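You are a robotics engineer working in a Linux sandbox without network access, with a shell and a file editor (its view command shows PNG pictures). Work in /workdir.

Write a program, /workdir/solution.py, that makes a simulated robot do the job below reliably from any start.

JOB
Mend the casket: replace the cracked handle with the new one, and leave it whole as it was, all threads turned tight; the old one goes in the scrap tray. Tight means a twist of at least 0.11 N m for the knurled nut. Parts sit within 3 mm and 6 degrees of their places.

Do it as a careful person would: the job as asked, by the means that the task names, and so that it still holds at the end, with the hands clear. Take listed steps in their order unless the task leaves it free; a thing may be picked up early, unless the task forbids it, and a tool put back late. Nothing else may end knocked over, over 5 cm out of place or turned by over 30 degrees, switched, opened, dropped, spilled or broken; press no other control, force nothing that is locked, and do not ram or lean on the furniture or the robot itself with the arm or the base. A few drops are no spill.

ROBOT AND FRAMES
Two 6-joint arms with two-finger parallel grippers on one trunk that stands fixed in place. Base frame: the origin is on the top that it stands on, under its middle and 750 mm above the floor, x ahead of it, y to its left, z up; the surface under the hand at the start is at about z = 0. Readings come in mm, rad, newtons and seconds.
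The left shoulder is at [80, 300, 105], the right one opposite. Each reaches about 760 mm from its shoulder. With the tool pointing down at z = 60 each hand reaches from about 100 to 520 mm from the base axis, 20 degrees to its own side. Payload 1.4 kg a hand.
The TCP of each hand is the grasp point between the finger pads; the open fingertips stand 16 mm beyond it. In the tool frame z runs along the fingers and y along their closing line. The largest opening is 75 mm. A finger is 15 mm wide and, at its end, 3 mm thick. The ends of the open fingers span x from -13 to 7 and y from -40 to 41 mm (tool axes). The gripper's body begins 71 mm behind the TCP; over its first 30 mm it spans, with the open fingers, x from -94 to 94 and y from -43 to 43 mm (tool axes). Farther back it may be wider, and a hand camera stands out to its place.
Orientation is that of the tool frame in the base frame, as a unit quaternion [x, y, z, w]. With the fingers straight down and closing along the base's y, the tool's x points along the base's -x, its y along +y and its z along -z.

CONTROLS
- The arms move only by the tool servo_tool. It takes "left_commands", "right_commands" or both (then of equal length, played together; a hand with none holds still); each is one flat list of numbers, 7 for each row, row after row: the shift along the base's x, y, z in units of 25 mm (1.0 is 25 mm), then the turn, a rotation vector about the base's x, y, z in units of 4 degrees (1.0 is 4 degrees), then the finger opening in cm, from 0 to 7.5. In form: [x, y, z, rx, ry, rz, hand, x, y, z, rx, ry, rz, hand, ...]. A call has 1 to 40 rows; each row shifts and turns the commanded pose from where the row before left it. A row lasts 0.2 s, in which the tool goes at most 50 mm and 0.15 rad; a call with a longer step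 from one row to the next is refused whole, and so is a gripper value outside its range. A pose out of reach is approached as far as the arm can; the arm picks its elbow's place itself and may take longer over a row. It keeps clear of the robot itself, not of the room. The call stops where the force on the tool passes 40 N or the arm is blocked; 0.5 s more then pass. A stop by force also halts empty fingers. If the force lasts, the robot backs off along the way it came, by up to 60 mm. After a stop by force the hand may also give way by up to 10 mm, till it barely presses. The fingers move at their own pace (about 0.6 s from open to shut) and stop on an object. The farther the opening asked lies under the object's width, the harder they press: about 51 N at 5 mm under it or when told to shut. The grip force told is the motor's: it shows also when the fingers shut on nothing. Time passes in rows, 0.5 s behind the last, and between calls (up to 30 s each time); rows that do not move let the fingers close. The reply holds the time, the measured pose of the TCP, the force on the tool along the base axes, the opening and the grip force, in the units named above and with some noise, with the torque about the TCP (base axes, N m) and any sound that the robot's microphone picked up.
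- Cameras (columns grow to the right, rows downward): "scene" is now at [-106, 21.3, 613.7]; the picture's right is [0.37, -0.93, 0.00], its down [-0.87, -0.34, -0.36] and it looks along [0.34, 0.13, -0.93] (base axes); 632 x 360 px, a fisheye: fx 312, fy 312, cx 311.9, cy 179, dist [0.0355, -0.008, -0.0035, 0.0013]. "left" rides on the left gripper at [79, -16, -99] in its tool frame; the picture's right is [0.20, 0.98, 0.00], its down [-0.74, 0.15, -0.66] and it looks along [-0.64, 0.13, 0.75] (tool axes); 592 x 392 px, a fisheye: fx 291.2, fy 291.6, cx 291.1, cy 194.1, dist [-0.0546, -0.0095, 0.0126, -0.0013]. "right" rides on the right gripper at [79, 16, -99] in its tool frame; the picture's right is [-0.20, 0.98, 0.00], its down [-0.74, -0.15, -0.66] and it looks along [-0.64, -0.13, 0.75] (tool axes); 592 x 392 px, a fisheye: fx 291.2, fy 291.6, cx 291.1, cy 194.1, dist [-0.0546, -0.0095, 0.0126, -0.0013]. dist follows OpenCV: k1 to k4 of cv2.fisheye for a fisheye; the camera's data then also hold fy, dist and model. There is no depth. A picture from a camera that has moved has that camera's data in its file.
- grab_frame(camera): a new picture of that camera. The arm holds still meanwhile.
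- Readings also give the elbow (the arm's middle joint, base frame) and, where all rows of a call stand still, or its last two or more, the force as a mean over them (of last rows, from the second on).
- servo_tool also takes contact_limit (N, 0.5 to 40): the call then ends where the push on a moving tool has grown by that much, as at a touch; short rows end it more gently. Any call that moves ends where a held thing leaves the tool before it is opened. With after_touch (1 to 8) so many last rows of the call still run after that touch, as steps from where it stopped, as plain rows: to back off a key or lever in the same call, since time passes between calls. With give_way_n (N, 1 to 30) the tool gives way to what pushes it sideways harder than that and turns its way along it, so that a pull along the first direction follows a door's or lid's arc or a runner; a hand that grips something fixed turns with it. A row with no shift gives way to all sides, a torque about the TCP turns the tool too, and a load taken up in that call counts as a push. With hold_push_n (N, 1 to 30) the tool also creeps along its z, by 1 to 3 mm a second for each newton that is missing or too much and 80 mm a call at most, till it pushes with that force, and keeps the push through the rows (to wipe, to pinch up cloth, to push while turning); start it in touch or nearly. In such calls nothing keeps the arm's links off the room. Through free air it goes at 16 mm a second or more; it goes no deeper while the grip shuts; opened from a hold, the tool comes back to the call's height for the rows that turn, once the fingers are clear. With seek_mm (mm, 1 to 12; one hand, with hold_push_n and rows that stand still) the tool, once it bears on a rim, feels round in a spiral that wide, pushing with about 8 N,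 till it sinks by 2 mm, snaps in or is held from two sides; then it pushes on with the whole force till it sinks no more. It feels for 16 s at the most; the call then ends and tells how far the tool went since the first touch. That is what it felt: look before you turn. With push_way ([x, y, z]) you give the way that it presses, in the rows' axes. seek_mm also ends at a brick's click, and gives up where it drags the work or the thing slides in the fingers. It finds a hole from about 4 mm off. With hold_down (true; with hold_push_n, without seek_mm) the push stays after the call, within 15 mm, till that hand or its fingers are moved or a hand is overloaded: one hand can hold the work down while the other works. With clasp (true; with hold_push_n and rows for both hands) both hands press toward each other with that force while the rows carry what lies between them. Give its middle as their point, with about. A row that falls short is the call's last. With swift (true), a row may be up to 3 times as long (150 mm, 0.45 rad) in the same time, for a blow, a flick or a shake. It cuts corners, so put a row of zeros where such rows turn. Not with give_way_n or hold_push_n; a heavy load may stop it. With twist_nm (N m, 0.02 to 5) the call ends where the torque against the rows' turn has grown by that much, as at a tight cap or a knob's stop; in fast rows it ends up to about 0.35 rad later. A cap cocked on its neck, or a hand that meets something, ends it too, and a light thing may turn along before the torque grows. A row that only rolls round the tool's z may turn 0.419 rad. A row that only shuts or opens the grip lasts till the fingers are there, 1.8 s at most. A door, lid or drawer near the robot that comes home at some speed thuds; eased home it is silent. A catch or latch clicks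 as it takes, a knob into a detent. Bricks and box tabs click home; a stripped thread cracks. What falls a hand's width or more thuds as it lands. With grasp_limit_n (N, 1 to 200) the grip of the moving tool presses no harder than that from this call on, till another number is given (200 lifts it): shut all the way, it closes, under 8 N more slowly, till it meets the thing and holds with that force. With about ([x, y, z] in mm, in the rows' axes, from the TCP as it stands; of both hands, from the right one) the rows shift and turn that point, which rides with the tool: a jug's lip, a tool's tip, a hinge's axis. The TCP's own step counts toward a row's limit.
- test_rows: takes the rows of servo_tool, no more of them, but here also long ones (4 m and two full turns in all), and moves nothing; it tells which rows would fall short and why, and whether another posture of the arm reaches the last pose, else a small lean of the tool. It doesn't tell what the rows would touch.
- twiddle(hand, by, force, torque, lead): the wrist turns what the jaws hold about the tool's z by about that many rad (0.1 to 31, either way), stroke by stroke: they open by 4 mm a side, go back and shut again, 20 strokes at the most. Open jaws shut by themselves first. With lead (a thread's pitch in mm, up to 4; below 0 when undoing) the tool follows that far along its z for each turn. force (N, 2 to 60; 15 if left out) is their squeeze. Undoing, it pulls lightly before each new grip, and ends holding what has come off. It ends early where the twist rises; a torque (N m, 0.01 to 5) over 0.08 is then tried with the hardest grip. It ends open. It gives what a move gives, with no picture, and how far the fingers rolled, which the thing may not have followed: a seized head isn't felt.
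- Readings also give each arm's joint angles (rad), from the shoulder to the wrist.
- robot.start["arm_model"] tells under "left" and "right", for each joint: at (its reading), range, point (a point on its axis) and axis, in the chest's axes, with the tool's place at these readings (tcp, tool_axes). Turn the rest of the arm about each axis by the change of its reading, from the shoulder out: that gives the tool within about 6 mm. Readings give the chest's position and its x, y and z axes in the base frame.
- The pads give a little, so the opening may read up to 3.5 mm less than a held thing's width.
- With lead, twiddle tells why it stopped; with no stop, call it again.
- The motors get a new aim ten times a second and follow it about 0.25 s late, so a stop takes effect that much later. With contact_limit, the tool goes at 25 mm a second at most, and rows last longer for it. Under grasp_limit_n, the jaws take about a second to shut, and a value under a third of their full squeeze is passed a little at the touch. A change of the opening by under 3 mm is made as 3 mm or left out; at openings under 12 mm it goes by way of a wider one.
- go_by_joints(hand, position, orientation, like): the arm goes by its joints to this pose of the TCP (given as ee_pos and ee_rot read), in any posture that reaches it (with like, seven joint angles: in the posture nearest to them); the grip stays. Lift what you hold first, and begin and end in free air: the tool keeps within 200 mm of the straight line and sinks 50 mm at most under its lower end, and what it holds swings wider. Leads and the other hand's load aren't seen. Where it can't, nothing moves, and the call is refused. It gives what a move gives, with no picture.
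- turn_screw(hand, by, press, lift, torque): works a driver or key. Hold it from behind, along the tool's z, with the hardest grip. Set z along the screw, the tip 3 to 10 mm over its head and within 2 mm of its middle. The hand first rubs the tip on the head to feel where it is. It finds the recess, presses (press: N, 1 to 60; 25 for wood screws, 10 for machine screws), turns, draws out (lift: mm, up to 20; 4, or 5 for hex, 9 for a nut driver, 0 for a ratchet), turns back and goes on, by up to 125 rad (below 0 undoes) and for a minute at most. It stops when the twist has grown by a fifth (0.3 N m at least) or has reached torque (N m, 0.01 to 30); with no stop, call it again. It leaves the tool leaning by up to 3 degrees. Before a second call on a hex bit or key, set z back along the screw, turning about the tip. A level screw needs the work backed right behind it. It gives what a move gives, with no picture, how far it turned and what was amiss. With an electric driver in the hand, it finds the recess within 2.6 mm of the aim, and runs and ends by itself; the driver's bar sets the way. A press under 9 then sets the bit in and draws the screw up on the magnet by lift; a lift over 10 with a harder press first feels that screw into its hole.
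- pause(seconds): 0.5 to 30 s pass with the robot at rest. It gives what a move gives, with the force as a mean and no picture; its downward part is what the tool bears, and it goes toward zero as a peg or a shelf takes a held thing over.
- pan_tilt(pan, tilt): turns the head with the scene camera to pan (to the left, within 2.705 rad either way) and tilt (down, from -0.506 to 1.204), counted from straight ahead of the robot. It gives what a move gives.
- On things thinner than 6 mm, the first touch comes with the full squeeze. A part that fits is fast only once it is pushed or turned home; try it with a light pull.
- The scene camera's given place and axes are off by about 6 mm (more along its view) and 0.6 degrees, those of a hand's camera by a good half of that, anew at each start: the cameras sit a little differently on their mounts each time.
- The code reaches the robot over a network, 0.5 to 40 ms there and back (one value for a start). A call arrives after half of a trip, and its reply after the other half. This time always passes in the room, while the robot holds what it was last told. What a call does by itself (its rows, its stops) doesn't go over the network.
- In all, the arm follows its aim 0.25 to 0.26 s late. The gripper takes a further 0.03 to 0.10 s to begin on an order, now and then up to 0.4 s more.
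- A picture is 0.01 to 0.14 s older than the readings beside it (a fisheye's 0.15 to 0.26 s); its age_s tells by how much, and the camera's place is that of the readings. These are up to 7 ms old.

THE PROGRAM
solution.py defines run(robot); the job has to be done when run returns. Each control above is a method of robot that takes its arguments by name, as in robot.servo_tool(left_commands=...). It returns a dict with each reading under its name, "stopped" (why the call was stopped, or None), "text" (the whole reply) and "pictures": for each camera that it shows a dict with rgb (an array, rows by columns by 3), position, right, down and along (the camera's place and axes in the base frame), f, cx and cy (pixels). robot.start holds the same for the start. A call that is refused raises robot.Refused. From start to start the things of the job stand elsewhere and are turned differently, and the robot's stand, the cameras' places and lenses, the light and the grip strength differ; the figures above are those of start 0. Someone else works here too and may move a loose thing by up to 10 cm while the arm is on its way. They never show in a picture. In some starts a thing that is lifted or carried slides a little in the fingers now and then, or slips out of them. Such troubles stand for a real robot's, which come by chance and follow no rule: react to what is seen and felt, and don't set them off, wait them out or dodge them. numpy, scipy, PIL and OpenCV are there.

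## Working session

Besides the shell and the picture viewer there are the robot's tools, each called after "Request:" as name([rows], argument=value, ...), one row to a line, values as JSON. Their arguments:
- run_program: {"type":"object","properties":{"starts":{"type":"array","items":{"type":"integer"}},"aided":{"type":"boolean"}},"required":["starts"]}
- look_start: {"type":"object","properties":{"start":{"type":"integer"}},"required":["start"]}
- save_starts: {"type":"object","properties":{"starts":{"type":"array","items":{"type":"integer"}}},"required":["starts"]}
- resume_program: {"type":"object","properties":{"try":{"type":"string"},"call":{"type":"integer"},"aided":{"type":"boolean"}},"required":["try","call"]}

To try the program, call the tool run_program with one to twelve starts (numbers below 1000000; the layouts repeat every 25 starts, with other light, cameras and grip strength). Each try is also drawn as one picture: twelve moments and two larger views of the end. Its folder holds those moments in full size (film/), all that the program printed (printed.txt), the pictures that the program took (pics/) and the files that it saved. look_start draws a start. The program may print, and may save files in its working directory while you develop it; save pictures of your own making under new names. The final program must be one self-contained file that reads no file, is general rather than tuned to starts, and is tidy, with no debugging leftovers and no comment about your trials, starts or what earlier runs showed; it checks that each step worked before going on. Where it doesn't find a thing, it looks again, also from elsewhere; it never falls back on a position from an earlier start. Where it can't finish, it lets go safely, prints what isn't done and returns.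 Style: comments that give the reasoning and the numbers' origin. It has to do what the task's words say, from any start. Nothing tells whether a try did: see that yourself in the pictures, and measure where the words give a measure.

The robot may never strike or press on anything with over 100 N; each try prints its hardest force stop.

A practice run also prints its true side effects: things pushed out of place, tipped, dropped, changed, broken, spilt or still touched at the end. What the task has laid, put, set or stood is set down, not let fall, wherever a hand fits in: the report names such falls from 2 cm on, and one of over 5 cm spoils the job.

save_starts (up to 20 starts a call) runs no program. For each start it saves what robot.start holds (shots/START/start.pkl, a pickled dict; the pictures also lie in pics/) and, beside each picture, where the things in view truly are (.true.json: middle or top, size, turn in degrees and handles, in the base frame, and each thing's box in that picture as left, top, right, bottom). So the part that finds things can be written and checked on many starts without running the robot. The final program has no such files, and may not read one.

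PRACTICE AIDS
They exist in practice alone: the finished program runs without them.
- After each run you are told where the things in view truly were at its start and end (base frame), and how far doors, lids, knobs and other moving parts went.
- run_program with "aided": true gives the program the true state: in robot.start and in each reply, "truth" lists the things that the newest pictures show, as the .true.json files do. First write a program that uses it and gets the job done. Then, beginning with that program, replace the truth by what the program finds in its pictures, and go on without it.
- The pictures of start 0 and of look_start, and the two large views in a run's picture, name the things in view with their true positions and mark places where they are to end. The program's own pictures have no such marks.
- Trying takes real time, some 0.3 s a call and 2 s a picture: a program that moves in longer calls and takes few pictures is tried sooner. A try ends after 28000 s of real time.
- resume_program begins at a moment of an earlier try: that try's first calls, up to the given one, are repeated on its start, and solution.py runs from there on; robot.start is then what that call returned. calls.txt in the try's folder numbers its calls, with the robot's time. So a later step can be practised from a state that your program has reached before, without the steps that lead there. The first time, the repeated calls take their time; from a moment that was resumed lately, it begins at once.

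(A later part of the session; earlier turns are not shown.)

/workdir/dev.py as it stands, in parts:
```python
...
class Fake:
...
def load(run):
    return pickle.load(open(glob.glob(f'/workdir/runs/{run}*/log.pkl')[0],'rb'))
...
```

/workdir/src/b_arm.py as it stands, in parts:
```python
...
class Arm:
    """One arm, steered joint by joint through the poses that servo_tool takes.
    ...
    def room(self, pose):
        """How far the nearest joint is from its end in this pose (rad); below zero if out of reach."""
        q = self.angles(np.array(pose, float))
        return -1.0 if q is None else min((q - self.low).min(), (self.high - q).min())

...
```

```bash
cd /workdir; cat src/d_job.py; cat dev.py; cat show.py; cat pic.py
```

```text
# ---------------------------------------------------------------- the job

PITCH = 1.0
TURNS = 6.0
PARTS = {"nut": dict(height=13.0, width=25.0, grip=8.0, seat=LID + TAB + 8), "collar": dict(height=8.0, width=27.0, grip=6.5, seat=LID + TAB)}
HOVER = 112.0
GRIP_X = -25.0


class Job:
    def __init__(self, robot):
        self.robot = robot
        self.arms = [Arm(robot, side) for side in ("left", "right")]
        self.tracker = Tracker(self.arms)
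        self.things = {}
        self.parked = {}

    def lid(self, x, y, z):
        return place(self.tracker.casket, [x, y, z])

    def within_reach(self, pose, arm=None):
        """The pose, leaning away from the arm's foot by as much as the wrist needs."""
        arm, pose = arm or self.arm, np.array(pose, float)
        for extra in np.arange(0, 0.7, 0.05):
            out = arm.bearing(pose) - pose[3]
            leaning = pose + np.r_[0, 0, 0, 0, np.cos(out), np.sin(out)] * extra
            if arm.room(leaning) > 0.06:
                return leaning
        raise Trouble(f"{np.round(pose[:3])} is out of reach")

    def park(self, arm):
        pose = arm.pose()
        side = np.sign(arm.points[0, 1])
        away = np.r_[arm.points[0, :2] + [230, 110 * side], 170, 0.45 * side, 0.2, 0]
        arm.move(self.within_reach(np.r_[pose[:2], max(pose[2], 135), pose[3:]], arm), away)

    def survey(self):
        for arm in self.arms:
            self.park(arm)
        self.robot.pan_tilt(pan=0.0, tilt=1.2)
        self.robot.pause(seconds=0.5)
        view = View(self.robot.grab_frame(camera="scene")["pictures"]["scene"])
        for thing in ("casket", "tray", "new handle"):
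            self.things[thing] = spot(view, thing, (280, 110), (200, 340))
            note(thing, self.things[thing], spot.score)

    def fix(self, tag=""):
        self.view = self.arm.look()
        ok = self.tracker.update(self.arm, self.view)
        report(self, tag, ok)
        return ok

    def prepare(self):
        for arm in self.arms:
            arm.eye = find_eye(View(self.robot.start["pictures"][arm.side]), arm.side, self.robot.start)
        self.survey()
        self.arm = arm = self.arms[0]
        casket = self.things["casket"]
        self.tracker.guess(casket, 15)
        bearing = arm.bearing(casket)
        for turn in (0.5, -0.5):
            arm.move(self.within_reach([*self.lid(0, 0, 135), bearing + turn, 0, 0]), opening=75)
            self.fix("first")
            if turn > 0:
                shift = self.tracker.casket[:2] - casket[:2]
                for thing in ("tray", "new handle"):
                    self.things[thing][:2] += shift

    def over(self, x, y, z, yaw, lean, opening=None, tilt=0.0):
        """Brings the pinch point to a place in the casket's frame, checked by a picture."""
        for _ in range(3):
            self.arm.move(self.within_reach([*self.lid(x, y, z), yaw, lean, tilt]), opening=opening)
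            self.fix("over")
            if np.linalg.norm(self.arm.frame()[0] - self.lid(x, y, z)) < 7:
                return

    def down(self, x, y, z, yaw, lean, within=0.7):
        pose = np.r_[self.lid(x, y, z), yaw, lean, 0]
        self.arm.move(pose, step=8)
        note("settle", self.arm.settle(pose, within))

    def stance(self, points, avoid=None):
        """The least lean, and a yaw, with which the hand can stand at all these points."""
        bearing = self.arm.bearing(np.mean(points, 0))
        for lean in np.arange(0, 0.55, 0.05):
            for yaw in bearing + np.array([0, 0.3, -0.3, 0.6, -0.6, 0.9, -0.9]):
                if avoid is not None and abs(np.cos(yaw - avoid)) < 0.6:
                    continue
                if min(self.arm.room([*p, yaw, lean, 0]) for p in points) > 0.08:
                    return yaw, lean
        raise Trouble("the casket is out of reach")

    def sweep(self, stud, also):
        """The lean and the range of yaw for strokes at a stud."""
        point = self.lid(stud * STUD_X, 0, 92)
        yaws = self.arm.bearing(point) + np.arange(-1.8, 1.81, 0.15)
        best = (0,)
        for lean in np.arange(0, 0.5, 0.07):
            free = np.array([self.arm.room([*point, yaw, lean, 0]) > 0.08 for yaw in yaws])
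            middle = len(yaws) // 2
            if free[middle] and all(self.arm.room([*p, yaws[middle], lean, 0]) > 0.06 for p in also):
                low, high = middle - np.r_[free[middle::-1], False].argmin() + 1, middle + np.r_[free[middle:], False].argmin() - 1
                best = max(best, (yaws[high] - yaws[low] - 2 * lean, lean, yaws[low], yaws[high]))
        if best[0] <= 0:
            raise Trouble("a nut is out of reach")
        return best[1:]

    def stroke(self, stud, z, lean, start, end, force, rise, **options):
        """Lets go of the nut, swings back to the yaw start, takes hold and turns to the yaw end."""
        arm = self.arm
        first = np.r_[self.lid(stud * STUD_X, 0, z), start, lean, 0]
        last = np.r_[self.lid(stud * STUD_X, 0, z + rise), end, lean, 0]
        arm.send(arm.lead([arm.q, *arm.path(arm.pose(), first + np.r_[self.bias, 0, 0, 0], 30, SPEED)]), 35, swift=True)
        error = first[:3] - arm.frame()[0]
        self.bias = np.clip(self.bias + 0.6 * error, -4, 4)
        self.err = error
        if abs(error[2]) > 2 or np.linalg.norm(error[:2]) > 3.5:
            arm.settle(first, 2, 1.2, 2)
        return arm.send(arm.lead([arm.q, *arm.path(first, last, 30, SPEED)]), 0, grasp_limit_n=force, swift=True, **options)

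    def unscrew(self, stud):
        arm, x = self.arm, stud * STUD_X
        lean, low, high = self.sweep(stud, [self.lid(x, 0, 104), self.lid(stud * 50, 40, 104)])
        note("sweep", lean, low, high)
        middle = (low + high) / 2
        for yaw in (high, low):
            self.over(x, 0, HOVER, yaw, lean, 38)
        z = 84.5 + 3 * lean
        self.down(x, 0, z, low, lean, 1.5)
        self.fix("at nut")
        self.bias = np.zeros(3)
        count = int(np.ceil((TURNS + 0.3) * 2 * np.pi / (high - low)))
        rise = PITCH * (high - low) / (2 * np.pi)
        for k in range(count):
            stop = self.stroke(stud, z, lean, low, high if k < count - 1 else high, 20, rise)
            z += 0.8 * rise
            report(self, f"stroke {k} {stop} {z:.1f} {self.err}", None)
            if k % 4 == 0:
                self.tracker.loosen(1)
                self.fix("turned")
        self.stroke(stud, z, lean, low, middle, 20, 0)
        self.fix("free")
        self.carry_off("nut", stud, middle, lean, z - 81, 40)

    def carry_off(self, kind, stud, yaw, lean, grip, y):
        arm = self.arm
        top = STUD_TOP + 5 + grip
        arm.move([*self.lid(stud * STUD_X, 0, top), yaw, lean, 0], step=6)
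        self.fix("lifted " + kind)
        arm.move([*self.lid(stud * 50, y, top), yaw, lean, 0], [*self.lid(stud * 50, y, LID + grip + 4), yaw, lean, 0], step=12)
        self.fix("above")
        arm.move([*self.lid(stud * 50, y, LID + grip - 1), yaw, lean, 0], step=3)
        arm.grip(37)
        self.fix("put")
        arm.move(self.within_reach([*self.lid(stud * 50, y, HOVER), yaw, lean, 0]), step=15)
        self.parked[kind, stud] = (stud * 50, y)

    def take(self, kind, x, y, bottom, yaw, lean):
        grip = PARTS[kind]["grip"] + 3 * lean
        self.over(x, y, HOVER, yaw, lean, 38)
        self.down(x, y, bottom + grip, yaw, lean)
        self.fix("at " + kind)
        self.arm.grip(0, grasp_limit_n=20)
        self.fix("shut")
        return self.arm.frame()[0][2] - bottom

    def remove_collar(self, stud):
        x = stud * STUD_X
        yaw, lean = self.stance([self.lid(x, 0, 100), self.lid(stud * 50, -40, 100)], self.tracker.casket[2])
        grip = self.take("collar", x, 0, LID + TAB, yaw, lean)
        self.carry_off("collar", stud, yaw, lean, grip, -40)

    def put_on(self, kind, stud, yaw, lean, bottom):
        arm, x = self.arm, stud * STUD_X
        px, py = self.parked.pop((kind, stud))
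        grip = self.take(kind, px, py, LID, yaw, lean)
        top = STUD_TOP + 3 + grip
        arm.move([*self.lid(px, py, top + 2), yaw, lean, 0], [*self.lid(x, 0, top + 2), yaw, lean, 0], step=12)
        self.fix("carried")
        self.down(x, 0, top - 1, yaw, lean, 0.35)
        self.fix("aligned")
        arm.move([*self.lid(x, 0, max(STUD_TOP - 6, bottom - 1.5) + grip), yaw, lean, 0], step=2)
        self.fix("entered")
        if kind == "collar":
            arm.move([*self.lid(x, 0, bottom + grip - 1), yaw, lean, 0], step=4)
            arm.grip(37)
            self.fix("seated")
            arm.move(self.within_reach([*self.lid(x, 0, HOVER), yaw, lean, 0]), step=15)
        return grip

    def fit_collar(self, stud):
        yaw, lean = self.stance([self.lid(stud * STUD_X, 0, 100), self.lid(*self.parked["collar", stud], 100)], self.tracker.casket[2])
        self.put_on("collar", stud, yaw, lean, LID + TAB)

    def screw_on(self, stud):
        arm, x = self.arm, stud * STUD_X
        lean, low, high = self.sweep(stud, [self.lid(x, 0, 102), self.lid(*self.parked["nut", stud], 102)])
        middle = (low + high) / 2
        grip = self.put_on("nut", stud, middle, lean, 81)
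        z = 81 + grip - 1.5
        arm.move([*self.lid(x, 0, z), low, lean, 0])
        self.fix("started")
        rise = -PITCH * (high - low) / (2 * np.pi)
        z = 89 + 3 * lean
        self.bias = np.zeros(3)
        for k in range(int(7.2 * 2 * np.pi / (high - low))):
            stop = self.stroke(stud, max(z, 84.5 + 3 * lean), lean, high, low, 5, rise)
            z += rise
            report(self, f"stroke {k} {stop} {self.err} G{arm.reply['left_grip_force']}", None)
            if k % 4 == 0 or stop:
                self.tracker.loosen(1)
                self.fix("turned")
        for force in (0, 3, 5, 8, 11, 15, 20) if stud > 0 else (0, 8):
            first = np.r_[self.lid(x, 0, 84.5 + 3 * lean), middle + 0.7, lean, 0]
            arm.grip(35)
            arm.move(first)
            arm.settle(first, 0.8)
            if force:
                arm.grip(0, grasp_limit_n=force)
            for j in range(1, 6):
                arm.send(arm.lead(arm.path(first - [0, 0, 0, 0.25 * (j - 1), 0, 0], first - [0, 0, 0, 0.25 * j, 0, 0], 30, 0.07)))
                report(self, f"test {force} {j} G{arm.reply['left_grip_force']} lag {((arm.aim - arm.q) * 1e3).round()}", None)
            self.tracker.loosen(2)
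            self.fix("tested")
        arm.grip(37)
        pose = arm.pose()
        arm.move(self.within_reach([*self.lid(x, 0, HOVER), *pose[3:]]), step=15)

    def plan_carry(self, source, low, target, high, offset):
        """How to hold a handle so that it can be taken at source and laid at target."""
        arm, best = self.arm, (np.inf,)
        for lean in np.arange(0, 0.45, 0.1):
            for tilt in (0, 0.12, -0.12, 0.24, -0.24):
                ends = []
                for frame, heights in ((source, low), (target, high)):
                    ways = []
                    for flip in (0, np.pi):
                        yaw = arm.bearing(frame) + wrap(frame[2] + flip - arm.bearing(frame))
                        room = min(arm.room([*place((*frame[:2], yaw), [offset, 0, z + 26]), yaw, lean, tilt]) for z in heights)
                        ways.append((min(room, 0.25), -abs(yaw - arm.bearing(frame)), yaw))
                    ends.append(max(ways))
                if min(ends)[0] > 0.07:
                    best = min(best, (lean + 2 * abs(tilt), ends[0][2], ends[1][2], lean, tilt))
        if len(best) == 1:
            raise Trouble("a handle is out of reach")
        return best[1:]

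    def scrap(self):
        arm, tray = self.arm, self.things["tray"]
        yaw, yaw2, lean, tilt = self.plan_carry(self.tracker.casket, (LID, 92), tray, (4, 40), 0)
        note("plan", yaw, yaw2, lean, tilt)
        self.over(0, 0, HOVER + 3, yaw, lean, 36, tilt)
        yaw += wrap(2 * (self.tracker.casket[2] - yaw)) / 2
        pose = np.r_[self.lid(0, 0, LID + 27), yaw, lean, tilt]
        arm.move(pose, step=8)
        arm.settle(pose, 0.8)
        arm.grip(0, grasp_limit_n=30)
        self.fix("old handle")
        arm.move(pose + [0, 0, 30, 0, 0, 0], step=6)
        self.fix("old lifted")
        side = np.sign(local((*tray[:2], yaw2), [*self.tracker.casket[:2], 0])[1])
        arm.move(self.within_reach([*place((*tray[:2], yaw2), [15, 75 * side, 130]), yaw2, lean, tilt]))
        view = arm.look()
        tray = spot(view, "tray", tray, 100)
        note(tray, spot.score)
        tray, level, share = fit_tray(view, arm, tray)
        note("tray", tray, level, share)
        yaw2 += wrap(2 * (tray[2] - yaw2)) / 2
        arm.move(self.within_reach([*tray[:2], 122, yaw2, lean, tilt]), [*tray[:2], 70, yaw2, lean, tilt])
        view = arm.look()
        note("tray", fit_tray(view, arm, tray))
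        arm.move([*tray[:2], level + 4 + 27 - 2, yaw2, lean, tilt], step=8)
        report(self, "in tray", None)
        arm.grip(36)
        arm.move(self.within_reach([*tray[:2], 125, yaw2, lean, tilt]), step=20)
        arm.look()

    def renew(self):
        arm, frame = self.arm, self.things["new handle"]
        yaw, yaw2, lean, tilt = self.plan_carry(frame, (0, 20), self.tracker.casket, (LID, 92), GRIP_X)
        note("plan", yaw, yaw2, lean, tilt)
        arm.move(self.within_reach([*place((*frame[:2], yaw), [0, 0, 135]), yaw, lean, tilt]), opening=75)
        view = arm.look()
        frame = spot(view, "new handle", frame, 120)
        yaw += wrap(2 * (frame[2] - yaw)) / 2
        origin, axes = np.r_[frame[:2], 0], spin(UP, yaw)
        for z, opening, reaches in ((55, 60, (12, 6, 3)), (26, 40, (5, 3))):
            origin, axes, share = fit_handle(view, arm, "tan", origin, axes, [5, 5, 5, 0.01, 0.01, 0.05], reaches)
            note("handle", origin, rotvec(axes), share)
            yaw += wrap(np.arctan2(axes[1, 0], axes[0, 0]) - yaw)
            pose = np.r_[origin + axes @ [GRIP_X, 0, 0] + z * UP, yaw, lean, tilt]
            if z > 30:
                arm.move(self.within_reach(np.r_[pose[:2], 125, pose[3:]]), self.within_reach(pose), opening=opening, step=20)
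                view = arm.look()
            else:
                arm.move(pose, opening=opening, step=8)
        arm.settle(pose, 0.8)
        point, tool = arm.frame()
        self.held = tool.T @ (origin - point), tool.T @ axes
        arm.grip(0, grasp_limit_n=40)
        self.in_hand(arm.look())
        arm.move(self.within_reach(pose + [0, 0, 25, 0, 0, 0]), step=10)
        lifted = self.within_reach(np.r_[pose[:2], 122, pose[3:]])
        lifted[2] += 120 * abs(lifted[4] - lean)
        arm.move(self.within_reach(lifted), self.handle_pose(yaw2, 94))
        self.fix("handle over")
        self.in_hand(self.view)
        for bottom in (87, 86):
            pose = self.handle_pose(yaw2, bottom)
            arm.move(pose, step=4)
            note(arm.settle(pose, 0.35))
            self.fix("handle aligned")
            self.in_hand(self.view)
        arm.move(self.handle_pose(yaw2, 78), step=2)
        self.fix("handle entered")
        self.in_hand(self.view)
        arm.move(self.handle_pose(yaw2, LID - 1), step=4)
        self.fix("handle seated")
        self.in_hand(self.view)
        arm.grip(36)
        pose = arm.pose()
        arm.move(self.within_reach(np.r_[pose[:2], HOVER + 3, pose[3:]]), step=15)
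        self.fix("handle left")

    def in_hand(self, view):
        point, tool = self.arm.frame()
        origin, axes, share = fit_handle(view, self.arm, "tan", point + tool @ self.held[0], tool @ self.held[1], [3, 1, 3, 0.04, 0.04, 0.02], (6, 3, 2))
        self.held = tool.T @ (origin - point), tool.T @ axes
        note("in hand", self.held[0], rotvec(self.held[1] @ np.diag([-1, 1, -1])) * 57.3, share, "holes", [local(self.tracker.casket, origin + axes @ [s, 0, 0]) for s in (-80, 80)])

    def handle_pose(self, yaw, bottom):
        yaw += wrap(2 * (self.tracker.casket[2] - yaw)) / 2
        tool = spin(UP, yaw) @ self.held[1].T
        turn, pitch, tilt = Rotation.from_matrix(tool @ np.diag([-1.0, 1.0, -1.0])).as_euler("ZYX")
        return np.r_[self.lid(0, 0, bottom) - tool @ self.held[0], yaw + wrap(turn - yaw), -pitch, tilt]

    def steps(self):
        return [(self.prepare,), (self.unscrew, 1), (self.remove_collar, 1), (self.unscrew, -1), (self.remove_collar, -1), (self.scrap,), (self.renew,),
                (self.fit_collar, 1), (self.fit_collar, -1), (self.screw_on, 1), (self.screw_on, -1), (self.park, self.arms[0])]


import pickle, json, sys, types, glob
src=''.join(open('/workdir/src/'+f).read() for f in sorted(__import__('os').listdir('/workdir/src')) if f[0] in 'abcdefgh' and f.endswith('.py'))
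exec(compile(src,'sol','exec'))
np.set_printoptions(precision=2, suppress=True, linewidth=200)
class Fake:
    def __init__(s,start): s.start=start
def load(run):
    return pickle.load(open(glob.glob(f'/workdir/runs/{run}*/log.pkl')[0],'rb'))
def frames(log, side='left'):
    last=log[0][2]
    for i,(n,kw,r) in enumerate(log):
        if n=='grab_frame':
            if kw['camera']==side: yield i,last,r['pictures'][side]
        else: last=r
def stitch_pts(n=400):
    a,b,r=STITCH; t=np.linspace(-1,1,n//4)
    return np.vstack([np.c_[t*(a-r),t*0+s*b,t*0+LID_Z] for s in (1,-1)]+[np.c_[t*0+s*a,t*(b-r),t*0+LID_Z] for s in (1,-1)])
def draw(view,pts,sc=2,col=(255,0,255),im=None):
    if im is None: im=cv2.resize(view.rgb[...,::-1].astype(np.uint8),None,fx=sc,fy=sc,interpolation=cv2.INTER_CUBIC)
    for p in view.pixels(pts).reshape(-1,2):
        cv2.circle(im,(int(round((p[0]+.5)*sc-.5)),int(round((p[1]+.5)*sc-.5))),1,col,-1)
    return im
def metas(run):
    """yields index, meta, mounted view, arm"""
    log=load(run+'/') if False else pickle.load(open(f'/workdir/runs/{run}/log.pkl','rb'))
    arms={s:Arm(Fake(log[0][2]),s) for s in ('left','right')}
    for i,(n,kw,r) in enumerate(log):
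        if n=='grab_frame' and 'meta' in r:
            m=r['meta']; a=arms[m['side']]; a.q,a.offsets,a.eye,a.width=m['q'],m['offsets'],m['eye'],m['width']
            yield i,m,(lambda r=r,a=a,m=m: a.view(r['pictures'][m['side']]) if hasattr(a,'view') else _v(r,a,m)),a
def _v(r,a,m):
    v=View(r['pictures'][m['side']]); a.mount(v,a.offsets); return v
import sys,glob,re
# show.py run from_step to_step
t=open(glob.glob(f'runs/{sys.argv[1]}*/dev.txt')[0] if not glob.glob(f'runs/{sys.argv[1]}/dev.txt') else f'runs/{sys.argv[1]}/dev.txt').read().split('\n')
a,b=int(sys.argv[2]),int(sys.argv[3]); k=0
for l in t:
    if a<=k<=b and not re.match(r'(left|right|chest|head|time)[_ ]',l):
        l=re.sub(r'cask \[(\S+)\.0, (\S+)\.0, (\S+)\.0\]',r'c\1,\2,\3',l); l=re.sub(r'\[ +','[',l); l=re.sub(r' +',' ',l); l=l.replace('True, ','').replace('pinch ','').replace('None ','').replace(', ',' ')
        if len(sys.argv)<5 or re.search(sys.argv[4],l): print(l[:230])
    m=re.match(r'== step (\d+)',l)
    if m: k=int(m.group(1))+1
# pic.py cols scale run:call ...   (call = index in log of the grab_frame; crop with run:call:x0,y0,x1,y1)
import sys,cv2,numpy as np,pickle,glob
cols=int(sys.argv[1]); sc=float(sys.argv[2]); logs={}; ims=[]
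for a in sys.argv[3:]:
    f=a.split(':'); run=f[0]
    if run not in logs: logs[run]=pickle.load(open(f'runs/{run}/log.pkl','rb'))
    for c in f[1].split(','):
        i=int(c)
        while logs[run][i][0]!='grab_frame': i+=1
        im=list(logs[run][i][2]['pictures'].values())[0]['rgb'][...,::-1].copy()
        if len(f)>2: x0,y0,x1,y1=map(int,f[2].split(',')); im=im[y0:y1,x0:x1]
        im=cv2.resize(im,None,fx=sc,fy=sc,interpolation=cv2.INTER_CUBIC if sc>1 else cv2.INTER_AREA)
        cv2.putText(im,f'{run[4:]} {i}',(5,18),0,0.55,(0,255,255),1); ims.append(im)
H=max(i.shape[0] for i in ims); W=max(i.shape[1] for i in ims)
ims=[cv2.copyMakeBorder(i,0,H-i.shape[0],0,W-i.shape[1],0) for i in ims]
while len(ims)%cols: ims.append(ims[0]*0)
cv2.imwrite('pics/m1.png',np.vstack([np.hstack(ims[i:i+cols]) for i in range(0,len(ims),cols)]))
```

View /workdir/start0/pics/000_scene.png

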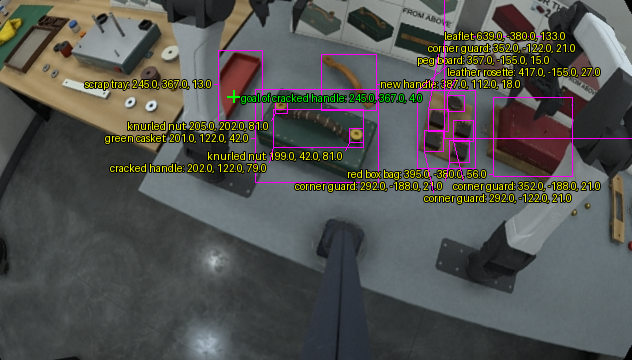

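```bash
cd /workdir; python3 show.py 012_start0 0 12 '^\d+ t\d+ (?!stroke|test|turned)|==|plan|sweep|handle|tray' | cut -c1-190 | head -120; cat solution.py | tail -70
```

```text
 tray [259. 380. 0.07] 0.5925200581550598
 new handle [403. 128. 0.98] 0.9762348532676697
8 t11 first (758 188 19 3) [-0.5 -5.9 134.1] w 75.0 F [-3.1 3.9 -2.5] Mz -0.06 c201,122,42 -92.0 0 cra[0 -1 79]-92/0
11 t15 first (606 76 20 2) [-0.2 1.2 132.9] w 75.0 F [3.7 -3.8 2.7] Mz 0.07 c201,122,42 -92.0 0 cra[0 -1 79]-92/0
== step 0 done at call 11
 sweep 0.0 -2.378785405429938 1.2212145945700597
14 t22 over (468 92 5 3) [80. -1.6 112.5] w 38.1 F [1.8 -2. 1.8] Mz -0.08 c201,122,42 -92.0 0 col[80 -1 71]-92/0 nut[80 -1 81]-92/0
17 t31 over (601 173 6 1) [81.5 1.7 110.8] w 38.1 F [2.6 -1.9 2.1] Mz 0.04 c201,122,42 -92.0 0 col[80 -1 71]-92/0 nut[80 -1 81]-92/0
23 t36 at nut (629 208 9 2) [79.2 -0.7 84.6] w 38.1 F [-0.5 -0.2 -3.2] Mz 0.07 c201,122,42 -92.0 0 col[80 -1 71]-92/0 nut[80 -1 81]-92/0
55 t132 free (631 162 5 0) [80.6 1. 88.6] w 24.0 F [-3.1 1.5 -0.4] Mz -0.1 c200,123,42 -92.0 0 col[80 -1 71]-92/0 nut[80 -1 88]80/0
58 t134 lifted nut (650 156 13 1) [81.2 1.5 97.3] w 24.0 F [-3.1 1.1 -3.4] Mz 0.02 c200,123,42 -92.0 0 col[80 -1 71]-92/0 nut[81 -1 97]81/0
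61 t137 above (532 131 3 9) [53.4 41.9 72.8] w 24.0 F [0.8 1. 2.3] Mz -0.07 c200,123,42 -92.0 0 col[80 -1 71]-92/0 nut[53 40 73]81/1
65 t141 put (505 129 4 4) [50.9 42.4 68.2] w 37.1 F [1.9 0.6 2. ] Mz -0.05 c200,123,42 -92.0 0 nut[52 40 69]81/0
== step 1 done at call 66
69 t144 over (579 170 11 2) [79. 4.3 112.1] w 37.1 F [-4.3 1. -2.8] Mz 0.05 c200,123,42 -92.0 0 col[80 -1 71]-92/0
77 t152 at collar (609 214 3 2) [79.5 1.8 74. ] w 37.1 F [-0.9 0.3 2.5] Mz -0.02 c200,123,42 -92.0 0 col[80 -1 71]-92/0
80 t155 shut (595 215 4 1) [80.5 1.3 73.7] w 25.5 F [0.1 -1.4 3.4] Mz 0.01 c200,123,42 -92.0 0 col[80 0 71]-93/1
83 t158 lifted collar (557 173 7 1) [81. 1.7 96.1] w 25.5 F [-0.1 0. -3.6] Mz 0.0 c200,123,42 -92.0 0 col[80 0 94]-93/1
86 t161 above (592 186 24 1) [51.7 -35. 72.6] w 25.5 F [-0.5 -0.2 2.3] Mz -0.03 c200,123,42 -92.0 0 col[51 -37 70]-93/1
90 t165 put (568 187 26 2) [51. -36.7 68.2] w 36.6 F [-0.8 -1.3 2.6] Mz 0.06 c200,123,42 -92.0 0 col[51 -38 66]-93/0
== step 2 done at call 91
 sweep 0.0 -2.8581404931263634 0.7418595068736347
94 t172 over (570 181 5 2) [-77.8 2.6 109.8] w 36.6 F [1.7 0.8 2.1] Mz -0.04 c200,123,42 -92.0 0 col[-80 -2 71]-92/0 nut[-80 -2 81]-92/0
97 t180 over (637 211 26 4) [-79.5 5.5 109.9] w 36.6 F [1.8 -3.6 1.5] Mz 0.07 c200,123,42 -92.0 0 col[-80 -2 71]-92/0 nut[-80 -2 81]-92/0
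101 t184 at nut (685 186 22 2) [-81.5 1.9 84.4] w 36.6 F [1.1 -3.7 1.3] Mz -0.01 c200,123,42 -92.0 0 col[-80 -2 71]-92/0 nut[-80 -2 81]-92/0
133 t280 free (592 110 10 2) [-80. 0.4 88.8] w 24.0 F [-2.9 6. 0.9] Mz -0.1 c200,124,42 -92.0 0 col[-80 -2 71]-92/0 nut[-80 -1 89]98/2
136 t282 lifted nut (575 95 11 0) [-80.2 0.7 96.3] w 24.0 F [-2.8 5.2 -2.6] Mz 0.07 c200,124,42 -92.0 0 col[-80 -2 71]-92/0 nut[-81 -1 97]98/2
139 t286 above (639 171 21 5) [-49.6 44.2 73.5] w 24.0 F [0.4 0.6 1.7] Mz -0.02 c200,124,42 -92.0 0 nut[-51 43 74]99/1
143 t289 put (567 166 16 0) [-50. 43.9 68.2] w 36.9 F [0.2 0.8 2.2] Mz 0.05 c200,124,42 -92.0 0 nut[-51 42 69]98/0
== step 3 done at call 144
147 t293 over (624 205 18 1) [-81.6 4.5 111.8] w 36.9 F [-2.8 4.7 -3.4] Mz -0.03 c200,124,42 -92.0 0 col[-80 -2 71]-92/0
155 t300 at collar (623 177 23 2) [-79.7 0.5 72.7] w 36.9 F [0.8 -1.2 -2.5] Mz 0.0 c200,124,42 -92.0 0 col[-80 -2 71]-92/0
158 t303 shut (606 160 16 1) [-80. 0.3 73.8] w 25.8 F [0.7 -0.3 -0.4] Mz -0.06 c200,124,42 -92.0 0 col[-80 -1 72]-92/0
161 t306 lifted collar (557 133 19 1) [-79.5 0.6 94.6] w 25.8 F [0.5 -0.2 -2.4] Mz -0.02 c200,124,42 -92.0 0 col[-80 -1 93]-92/0
164 t309 above (643 191 25 2) [-49.7 -35.6 72.1] w 25.8 F [-0.3 -0.9 1.3] Mz 0.06 c200,124,42 -92.0 0 col[-50 -37 70]-92/0
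168 t313 put (657 173 27 2) [-49.2 -35.7 67.3] w 36.9 F [-0.5 -0.7 2.4] Mz 0.01 c200,124,42 -92.0 0 col[-50 -37 66]-92/0
== step 4 done at call 169
 plan -1.607457452916297 0.06981317007977328 0.0 0
172 t318 over (399 31 12 4) [-1.5 4.4 114.4] w 36.9 F [2.9 -2.9 2.4] Mz 0.01 c200,124,42 -92.0 0 cra[0 -1 80]-92/0
181 t326 old handle (430 3 11 0) [1.7 1. 87.6] w 18.4 F [1.1 -0.9 2.4] Mz -0.02 c200,124,42 -92.0 0 cra[0 0 80]-92/2
184 t330 old lifted (406 10 17 2) [-0.7 1.5 117.2] w 18.4 F [1.1 -0.2 -3.4] Mz 0.01 c200,124,42 -92.0 0 cra[-3 0 109]-92/2
 tray [251.46 368.65 -0.01] -5.4547816389299 0.6060606060606061
 tray (array([246.7  365.95 -0.01]) np.float64(-2.023133927184799) np.float64(0.8961038961038961))
191 t340 in tray [246.7 -26.6 27.2] w 18.4 F [-0.1 1.4 8.1] Mz -0.08 c200,124,42 -92.0 0 cra[246 -31 22]0/0
== step 5 done at call 195
 plan 0.9773843811168244 -1.6108246195776363 0.0 0
 handle [393.33 111.25 -7.12] [-0. 0.01 0.97] 0.9247311827956989
 handle [392.09 109.19 -5.38] [0.01 -0.01 0.97] 0.9420289855072463
214 t369 handle over (510 103 8 2) [24.8 6.2 114.8] w 18.0 F [3.1 -3.5 1.9] Mz 0.07 c200,124,42 -92.0 0 new[-1 5 112]-92/0
222 t376 handle aligned (526 104 8 1) [25.2 0.7 106.5] w 18.0 F [1.3 -0.4 -0.5] Mz -0.04 c200,124,42 -92.0 0 new[0 -1 104]-91/1 col[50 -37 66]-93/0
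230 t383 handle aligned (487 88 6 1) [24.1 0.8 106.6] w 18.0 F [0.7 -1.6 0.7] Mz 0.05 c200,124,42 -92.0 0 new[-1 0 104]-91/1 col[50 -37 66]-93/0
233 t386 handle entered (521 114 8 1) [25.9 2.3 103.3] w 18.0 F [2.8 -4.2 6.7] Mz 0.02 c200,124,42 -92.0 0 new[0 1 100]-91/1 col[50 -37 66]-93/0
236 t389 handle seated (482 91 10 3) [23.7 2.2 98.6] w 18.0 F [-1.7 -3.8 20.3] Mz 0.11 c200,124,42 -92.0 0 new[-1 1 94]-91/5 col[50 -37 66]-93/0
240 t393 handle left (483 121 8 1) [27.6 5.7 113. ] w 36.0 F [0.3 1.7 -3.8] Mz -0.01 c200,124,42 -92.0 0 new[0 -1 80]-92/0 col[50 -37 66]-93/0
== step 6 done at call 240
243 t396 over (525 125 12 5) [46.9 -36.1 111.9] w 38.9 F [-4.6 2.1 -2.4] Mz -0.06 c200,124,42 -92.0 0 col[50 -37 66]-93/0
251 t404 at collar (538 175 11 2) [50.9 -40.8 68. ] w 38.9 F [1.9 0.5 1.2] Mz 0.05 c200,124,42 -92.0 0 col[50 -37 66]-93/0
254 t406 shut (520 173 11 1) [50.8 -40.6 68. ] w 25.5 F [-0.3 0.4 -0.3] Mz 0.03 c200,124,42 -92.0 0 col[52 -40 66]-95/0
257 t410 carried (551 184 6 2) [80.7 2.6 93.2] w 25.5 F [3.4 -2.7 1.7] Mz -0.01 c200,124,42 -92.0 0 col[82 3 92]-95/0
265 t416 aligned (554 178 6 0) [79.7 1. 91.9] w 25.5 F [1.1 0.5 0.7] Mz 0.01 c200,124,42 -92.0 0 col[81 2 90]-95/0
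268 t419 entered (545 187 3 2) [80.5 2.1 89.2] w 25.5 F [2.8 -2.7 10.6] Mz 0.05 c200,124,42 -92.0 0 col[82 3 88]-96/2
272 t423 seated (532 211 7 1) [83.9 6. 71.3] w 36.6 F [-0.7 0. 4.3] Mz 0.01 c200,124,42 -92.0 0 col[86 4 80]-129/90
== step 7 done at call 273
276 t427 over (619 171 4 3) [-49.8 -36. 110.2] w 36.7 F [-2.8 5.3 -2.3] Mz -0.06 c200,124,42 -92.0 0 
282 t433 at collar (705 169 6 1) [-50.2 -39.2 68. ] w 36.7 F [0. 0.3 0.4] Mz -0.02 c200,124,42 -92.0 0 col[-50 -37 66]-92/0
285 t435 shut (669 183 2 1) [-50.6 -39.1 68. ] w 25.8 F [-0.7 0.3 -0.2] Mz 0.0 c200,124,42 -92.0 0 col[-49 -39 66]-93/0
288 t439 carried (590 123 9 3) [-81.1 4.9 94.1] w 25.8 F [-1.5 4.3 -3.1] Mz -0.07 c200,124,42 -92.0 0 col[-79 5 92]-93/0
296 t446 aligned (592 143 0 1) [-80.3 1.2 91.8] w 25.8 F [1.1 -0.2 -0.4] Mz 0.02 c200,124,42 -92.0 0 col[-78 1 90]-92/1
299 t448 entered (632 151 1 2) [-78. 2.4 87.8] w 25.7 F [2.1 -3.3 8.7] Mz 0.09 c200,124,42 -92.0 0 col[-76 2 87]-98/13
303 t452 seated (683 173 14 1) [-75.5 3.8 73.4] w 36.6 F [0.2 0. 4.5] Mz 0.02 c200,124,42 -92.0 0 col[-76 6 81]-138/90
== step 8 done at call 304
307 t457 over (448 127 8 3) [48.7 44.6 110.8] w 36.7 F [1.6 -3.4 2.2] Mz -0.07 c200,124,42 -92.0 0 nut[51 40 69]81/0
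315 t465 at nut (467 132 2 1) [50.2 40.8 69.1] w 36.7 F [-2.2 -0.1 -0.2] Mz 0.04 c200,124,42 -92.0 0 nut[51 40 69]81/0
318 t467 shut (496 134 4 0) [50.5 40.6 68.8] w 23.8 F [-1.5 0.5 1.4] Mz 0.01 c200,124,42 -92.0 0 nut[51 41 69]80/0
321 t471 carried (578 140 3 3) [79.1 6.2 98.5] w 23.8 F [-4.5 1.2 -0.5] Mz 0.09 c200,124,42 -92.0 0 col[92 -2 80]-123/88 nut[79 6 98]80/0
329 t478 aligned (569 138 2 6) [80.5 7.2 97.5] w 23.8 F [0.3 -3. 17.5] Mz 0.05 c200,124,42 -92.0 0 col[94 -2 80]-137/91 nut[81 7 97]80/1
332 t481 entered (569 143 5 2) [80.6 7.2 97.4] w 23.8 F [1.9 -2.9 17.8] Mz -0.05 c200,124,42 -92.0 0 col[94 -2 80]-137/91 nut[81 7 97]81/1
335 t487 started (548 187 16 4) [94.5 8.8 97.6] w 24.0 F [-2. -0.3 13.7] Mz 0.02 c200,124,42 -92.0 0 col[92 -6 80]-107/79 nut[95 7 98]-23/3
== step 9 done at call 467
470 t732 over (608 152 6 2) [-44.9 48.6 109.2] w 37.2 F [-1.6 4. -2.6] Mz -0.05 c197,121,42 -91.0 0 col[-73 4 80]-134/86 nut[-50 42 69]99/0
473 t734 over (613 163 4 5) [-44.6 47.2 109.3] w 37.2 F [-2.2 3.5 -2.2] Mz 0.06 c197,121,42 -91.0 0 col[-73 4 80]-134/86 nut[-50 42 69]99/0
476 t736 over (644 146 2 3) [-45.9 44. 111.3] w 37.2 F [-3. 3.9 -2.5] Mz 0.06 c197,121,42 -91.0 0 col[-73 4 80]-134/86 nut[-50 42 69]99/0
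484 t744 at nut (533 102 10 1) [-46.9 42.1 66.7] w 37.2 F [-1.4 0.5 -1.3] Mz 0.05 c198,121,42 -91.0 0 col[-73 5 80]-134/86 nut[-50 43 69]99/0
487 t746 shut (626 85 10 2) [-46.8 41.7 66.9] w 23.6 F [-1. -0.3 1.2] Mz 0.03 c198,121,42 -91.0 0 col[-73 5 80]-134/86 nut[-48 40 69]102/0
490 t750 carried (648 123 2 1) [-73.7 6.5 96.8] w 23.6 F [-4.1 5.7 -1.9] Mz 0.08 c198,121,42 -91.0 0 col[-74 2 88]-87/0 nut[-75 5 98]103/0
498 t757 aligned (624 108 1 2) [-75.4 3.8 96.8] w 23.6 F [-2.3 1.9 5.6] Mz 0.07 c198,121,42 -91.0 0 col[-75 -1 88]-87/0 nut[-77 2 98]103/0
501 t760 entered (643 109 4 2) [-74.9 4.1 96.5] w 23.6 F [1.4 -3.1 13.8] Mz 0.04 c198,121,42 -91.0 0 col[-75 -1 88]-86/2 nut[-76 2 98]103/2
504 t766 started (693 157 7 5) [-75.2 0.6 88.6] w 23.6 F [1.7 -3.3 5.2] Mz 0.07 c198,121,42 -91.0 0 col[-80 -1 71]-170/0 nut[-75 2 91]0/1
== step 10 done at call 567
== step 11 done at call 568
        return aims

    def move(self, *poses, opening=None, step=36.0, turn=0.11, **options):
        """Goes through the poses on straight ways."""
        path, start = [], self.pose()
        for pose in np.array(poses, float):
            path += self.path(start, pose, step, turn)
            start = pose
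        stop = self.send(self.lead(path), opening, **options)
        if stop:
            raise Trouble(f"the {self.side} arm was stopped: {stop}")

    def grip(self, opening, **options):
        """Opens or shuts the fingers where they are; gives the width that they come to."""
        self.send([self.aim], opening, **options)
        return self.width

    def wait(self, seconds=0.5):
        self.read(self.robot.pause(seconds=seconds))

    def settle(self, pose, within=0.5, height=0.8, tries=5):
        """Nudges the joints until the pinch point is there; the wrist takes up what the stiffer joints leave."""
        for attempt in range(tries + 1):
            p, a, jac = self.forward(self.q + self.offsets, PINCH)
            error, turn = pose[:3] - p, rotvec(tool_axes(*pose[3:]) @ a.T)
            coarse = abs(error[2]) > height or np.linalg.norm(turn) > 0.014 or np.linalg.norm(error) > 2.5
            if attempt == tries or not coarse and np.linalg.norm(error[:2]) < within:
                return error
            step = np.linalg.solve(jac, np.r_[error, turn])
            if not coarse:
                step[:] = 0
                step[3:5] = np.linalg.solve(jac[:2, 3:5], error[:2])
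                step[5] = turn[2] - jac[5, 3:5] @ step[3:5] if abs(turn[2]) > 0.004 else 0
                step[3:5] = np.linalg.solve(jac[:2, 3:5], error[:2] - jac[:2, 5] * step[5])
            step /= max(1, np.abs(step).max() / 0.05)
            lead = self.aim - self.q
            moves = np.abs(step) > (1.5e-3 if coarse else 0.8e-3)
            ahead = np.sign(step) * np.clip(np.sign(step) * lead, 0.8 * self.BAND, 2.2 * self.BAND)
            self.send([self.q + np.where(moves, step + ahead, np.clip(lead, -0.8 * self.BAND, 0.8 * self.BAND))] * 2)

    def look(self):
        """A picture from the hand's camera, placed by the joint angles. The wrist needs a moment to come to rest."""
        self.wait()
        view = View(self.robot.grab_frame(camera=self.side)["pictures"][self.side])
        self.mount(view, self.offsets)
        return view

    def mount(self, view, offsets):
        pos, axes, _ = self.forward(self.q + offsets)
        view.pos, view.axes = pos + axes @ self.eye[0], axes @ self.eye[1]


def run(robot):
    a = Arm(robot, 'left')
    a.move([300, 100, 140, -0.7, 0.1, 0]); a.wait()
    a.send([a.q.copy()] * 2)
    out = []
    for j in (3, 4):
        base = a.q.copy()
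        for name, prof in (('back1', [-30, -30, 10, 10]), ('ramp', [-35, -35, -10, 0, 6, 10, 10]), ('pulse', [-30, 10, 0]), ('dither', [35, -30, 26, -22, 19, -16, 13, -10, 0])):
            res = []
            for t in (0, 0, 0, 2, 4, 6, 3, 0, -2, -4, -1, 1):
                aims = np.repeat([base], len(prof), 0); aims[:, j] += (np.array(prof) + t) * 1e-3
                a.send(aims); res.append((a.q[j] - base[j]) * 1e3 - t)
            a.wait()
            out.append(f'J{j+1} {name} ' + ' '.join(f'{v:.1f}' for v in res) + f' sd {np.std(res):.1f} later {(a.q[j]-base[j])*1e3-t:.1f} others {np.round((a.q-base)*1e3)}')
    q0 = a.q.copy(); a.send([q0] * 2); p0 = a.frame()[0]
    for d in (15, 20, 25, 30, 35, 40, 45, 0, -15, -25, 10, 30):
        aim = q0.copy(); aim[1] += d * 1e-3; a.send([aim]); out.append(f'{d}: {np.round(a.frame()[0] - p0, 1)}')
    print('\n'.join(out[:8]), ' '.join(out[8:]))
```

```bash
cd /workdir; cat an18.py | head -50; python3 pic.py 4 1.6 012_start0:23,69,77,265,243,251,307,321:170,70,430,290
```

```text
from dev import *
acc={}
for run in ['012_start0','012_start3','012_start12','012_start41','012_start30','012_start10','012_start20']:
    for i,m,getv,a in metas(run):
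        if i>160: break
        if m['tag'] in('at nut','at collar'):
            kind=m['tag'][3:]; v=getv(); p=local(m['casket'],a.frame()[0]); c=place(m['casket'],[80*np.sign(p[0]),0,88 if kind=='nut' else 75])
            t=v.pos-c; yaw=np.arctan2(t[1],t[0])
            g=np.mgrid[-20:20:0.1,-20:20:0.1].transpose(1,2,0)
            P=place((c[0],c[1],yaw),np.dstack([g,np.full(g.shape[:2],c[2])]))
            acc.setdefault(kind,[]).append(sample(v.rgb,v.pixels(P)))
ims=[]
for k,l in acc.items():
    m=np.mean(l,0); L=m.mean(2)
    print(k,len(l)); 
    for name,prof in (('near',L[200:,195:206].mean(1)),('far',L[200::-1,195:206].mean(1)),('side+',L[195:206,200:].mean(0)),('side-',L[195:206,200::-1].mean(0))):
        print(name,' '.join(f'{x:.0f}' for x in prof[20:170:5]))
    row=[m]+l[:3]
    for im in row:
        im=np.clip(im*1.5,0,255).astype(np.uint8)[...,::-1].copy(); cv2.circle(im,(200,200),125 if k=='nut' else 135,(255,0,255),1); cv2.circle(im,(200,200),35,(255,0,255),1); ims.append(im)
print('r   ',' '.join(f'{x:.1f}' for x in np.arange(2,17,.5)))
cv2.imwrite('pics/m1.png',np.vstack([np.hstack(ims[:4]),np.hstack(ims[4:])]))
```

View /workdir/pics/m1.png

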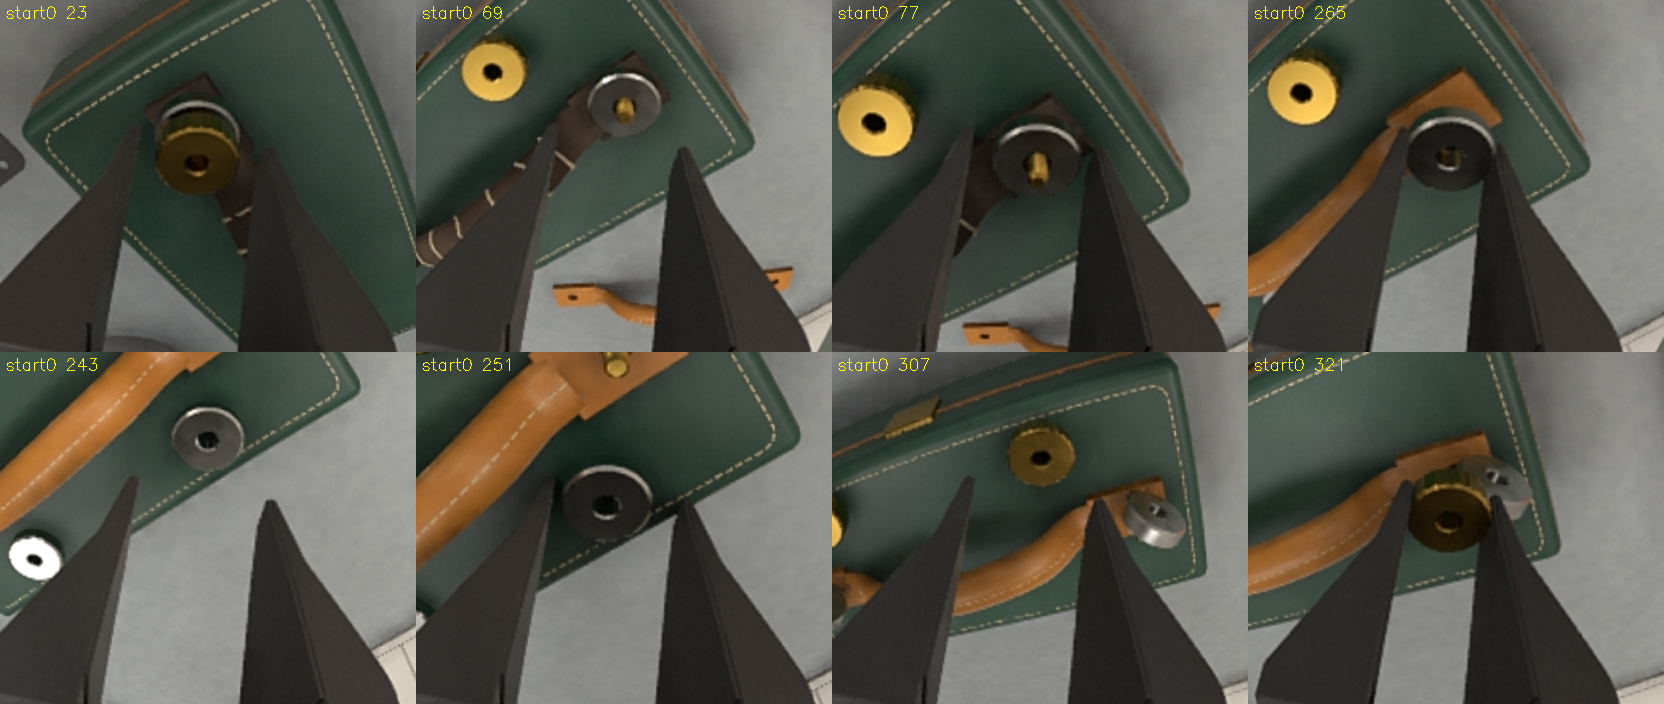

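```bash
cd /workdir; cat > an19.py <<'E'
from dev import *
for s in range(25):
    st=pickle.load(open(f'shots/{s}/start.pkl','rb')); T={}
    for f in glob.glob(f'shots/{s}/pics/*.true.json')+glob.glob(f'shots/{s}/*.true.json'):
        j=json.load(open(f)); j=j if isinstance(j,list) else j.get('things',j.get('truth'))
        for t in j:
            if 'centre' in t: T[t['name']]=t
    a=Arm(Fake(st),'left'); b=Arm(Fake(st),'right'); o=f'{s:2d} foot{a.points[0].round()[:2]}'
    for n in ('green casket','new handle','scrap tray','peg board'):
        if n in T:
            c=np.array(T[n]['centre'][:2]); o+=f" | {n.split()[1][:4]} {c[0]:.0f},{c[1]:.0f} {T[n]['yaw']:.0f} L{np.linalg.norm(c-a.points[0,:2]):.0f} R{np.linalg.norm(c-b.points[0,:2]):.0f}"
    print(o)
print(a.low,a.high); print(a.points, a.hinges)
for z in (6,26,70,90,112,135,170):
    o=f'z{z}'
    for lean in (-0.2,0,0.15,0.3,0.45,0.6):
        ok=[r for r in range(40,700,10) if a.room([a.points[0,0]+r,a.points[0,1],z,0,lean,0])>0.06]
        o+=f'  {lean}:{ok[0]}-{ok[-1]}' if ok else ' -'
    print(o)
E
python3 an19.py
```

```text
 0 foot[ 60. 300.] | cask 201,122 -92 L227 R445 | hand 387,112 56 L377 R526 | tray 245,367 -90 L197 R692 | boar 357,-155 -90 L543 R331
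 1 foot[ 60. 300.] | cask 379,109 -70 L372 R519 | hand 386,-76 -173 L498 R396 | tray 245,317 -90 L186 R644 | boar 357,-205 -90 L586 R312
 2 foot[ 60. 300.] | cask 312,130 -62 L304 R498 | hand 289,-91 166 L453 R310 | tray 245,317 -90 L186 R644 | boar 357,-205 -90 L586 R312
 3 foot[ 60. 300.] | cask 164,38 -115 L282 R354 | hand 381,48 144 L408 R473 | tray 245,267 -90 L188 R596 | boar 357,-255 -90 L629 R300
 4 foot[ 60. 300.] | cask 328,132 -65 L316 R508 | hand 299,-71 13 L441 R331 | tray 245,317 -90 L186 R644 | boar 357,-205 -90 L586 R312
 5 foot[ 60. 300.] | cask 275,139 -97 L268 R489 | hand 318,-73 20 L454 R343 | tray 245,317 -90 L186 R644 | boar 357,-205 -90 L586 R312
 6 foot[ 60. 300.] | cask 331,113 -67 L329 R494 | hand 273,-92 14 L446 R298 | tray 245,317 -90 L186 R644 | boar 357,-205 -90 L586 R312
 7 foot[ 60. 300.] | cask 332,116 -84 L328 R497 | hand 154,261 -100 L102 R569 | tray 245,417 -90 L219 R741 | boar 357,-105 -90 L502 R355
 8 foot[ 60. 300.] | cask 317,74 -119 L343 R454 | hand 201,-101 -10 L425 R244 | tray 245,317 -90 L186 R644 | boar 357,-205 -90 L586 R312
 9 foot[ 60. 300.] | cask 357,20 -91 L408 R437 | hand 169,99 137 L229 R414 | tray 245,317 -90 L186 R644 | boar 357,-205 -90 L586 R312
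10 foot[ 60. 300.] | cask 281,152 -94 L266 R503 | hand 421,140 91 L395 R569 | tray 245,367 -90 L197 R692 | boar 357,-155 -90 L543 R331
11 foot[ 60. 300.] | cask 378,59 -88 L399 R480 | hand 167,48 -169 L274 R364 | tray 245,317 -90 L186 R644 | boar 357,-205 -90 L586 R312
12 foot[ 60. 300.] | cask 330,68 -93 L356 R456 | hand 171,141 -125 L194 R455 | tray 245,317 -90 L186 R644 | boar 357,-205 -90 L586 R312
13 foot[ 60. 300.] | cask 168,87 -111 L239 R402 | hand 358,117 -82 L350 R513 | tray 245,317 -90 L186 R644 | boar 357,-205 -90 L586 R312
14 foot[ 60. 300.] | cask 360,110 -118 L355 R508 | hand 330,-89 169 L473 R343 | tray 245,317 -90 L186 R644 | boar 357,-205 -90 L586 R312
15 foot[ 60. 300.] | cask 375,125 -117 L360 R529 | hand 243,-45 7 L391 R314 | tray 245,317 -90 L186 R644 | boar 357,-205 -90 L586 R312
16 foot[ 60. 300.] | cask 373,259 -106 L316 R641 | hand 208,19 19 L317 R352 | tray 200,207 -169 L168 R526 | boar 357,-105 -90 L502 R355
17 foot[ 60. 300.] | cask 226,90 -73 L268 R424 | hand 363,16 -99 L415 R438 | tray 245,317 -90 L186 R644 | boar 357,-205 -90 L586 R312
18 foot[ 60. 300.] | cask 376,132 -119 L358 R535 | hand 311,-73 -174 L450 R339 | tray 245,317 -90 L186 R644 | boar 357,-205 -90 L586 R312
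19 foot[ 60. 300.] | cask 194,108 -78 L234 R430 | hand 382,-39 -64 L467 R415 | tray 245,317 -90 L186 R644 | boar 357,-205 -90 L586 R312
20 foot[ 60. 300.] | cask 231,79 -88 L280 R416 | hand 367,-116 -13 L517 R358 | tray 245,267 -90 L188 R596 | boar 357,-255 -90 L630 R300
21 foot[ 60. 300.] | cask 353,72 -90 L371 R473 | hand 295,-134 10 L494 R287 | tray 245,267 -90 L188 R596 | boar 357,-255 -90 L629 R300
22 foot[ 60. 300.] | cask 323,122 -97 L318 R497 | hand 258,-90 2 L437 R289 | tray 245,317 -90 L186 R644 | boar 357,-205 -90 L586 R312
23 foot[ 60. 300.] | cask 326,136 -113 L312 R511 | hand 210,-65 170 L395 R279 | boar 307,-255 -90 L608 R251
24 foot[ 60. 300.] | cask 212,105 -44 L247 R433 | hand 260,-83 -4 L432 R295 | tray 245,317 -90 L186 R644 | boar 357,-205 -90 L586 R312
[-2.58 -1.54  0.03 -1.54  0.03 -2.06] [3.02 2.06 3.05 1.54 3.11 2.06]
[[ 60.1 299.9  64.1]
 [ 80.1 299.7 105. ]
 [190.4 298.5 344.9]
 [442.2 295.8 358.2]
 [481.5 295.5 284.1]
 [441.9 295.5 248.9]] [[ 0.    0.   -1.  ]
 [ 0.01  1.    0.  ]
 [ 0.01  1.    0.  ]
 [ 0.01  1.    0.  ]
 [ 1.   -0.01 -0.  ]
 [ 0.    0.01  1.  ]]
z6  -0.2:40-390  0:40-460  0.15:40-500  0.3:40-540  0.45:50-580  0.6:100-620
z26  -0.2:40-370  0:40-450  0.15:40-490  0.3:40-530  0.45:40-570  0.6:80-610
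z70  -0.2:40-330  0:40-410  0.15:40-470  0.3:40-520  0.45:50-560  0.6:50-600
z90  -0.2:70-290  0:60-390  0.15:60-460  0.3:50-500  0.45:50-550  0.6:60-590
z112  -0.2:130-230  0:90-360  0.15:80-440  0.3:70-490  0.45:60-540  0.6:60-580
z135 -  0:130-320  0.15:100-410  0.3:90-470  0.45:80-520  0.6:70-570
z170 - -  0.15:170-340  0.3:120-440  0.45:100-500  0.6:80-540
```

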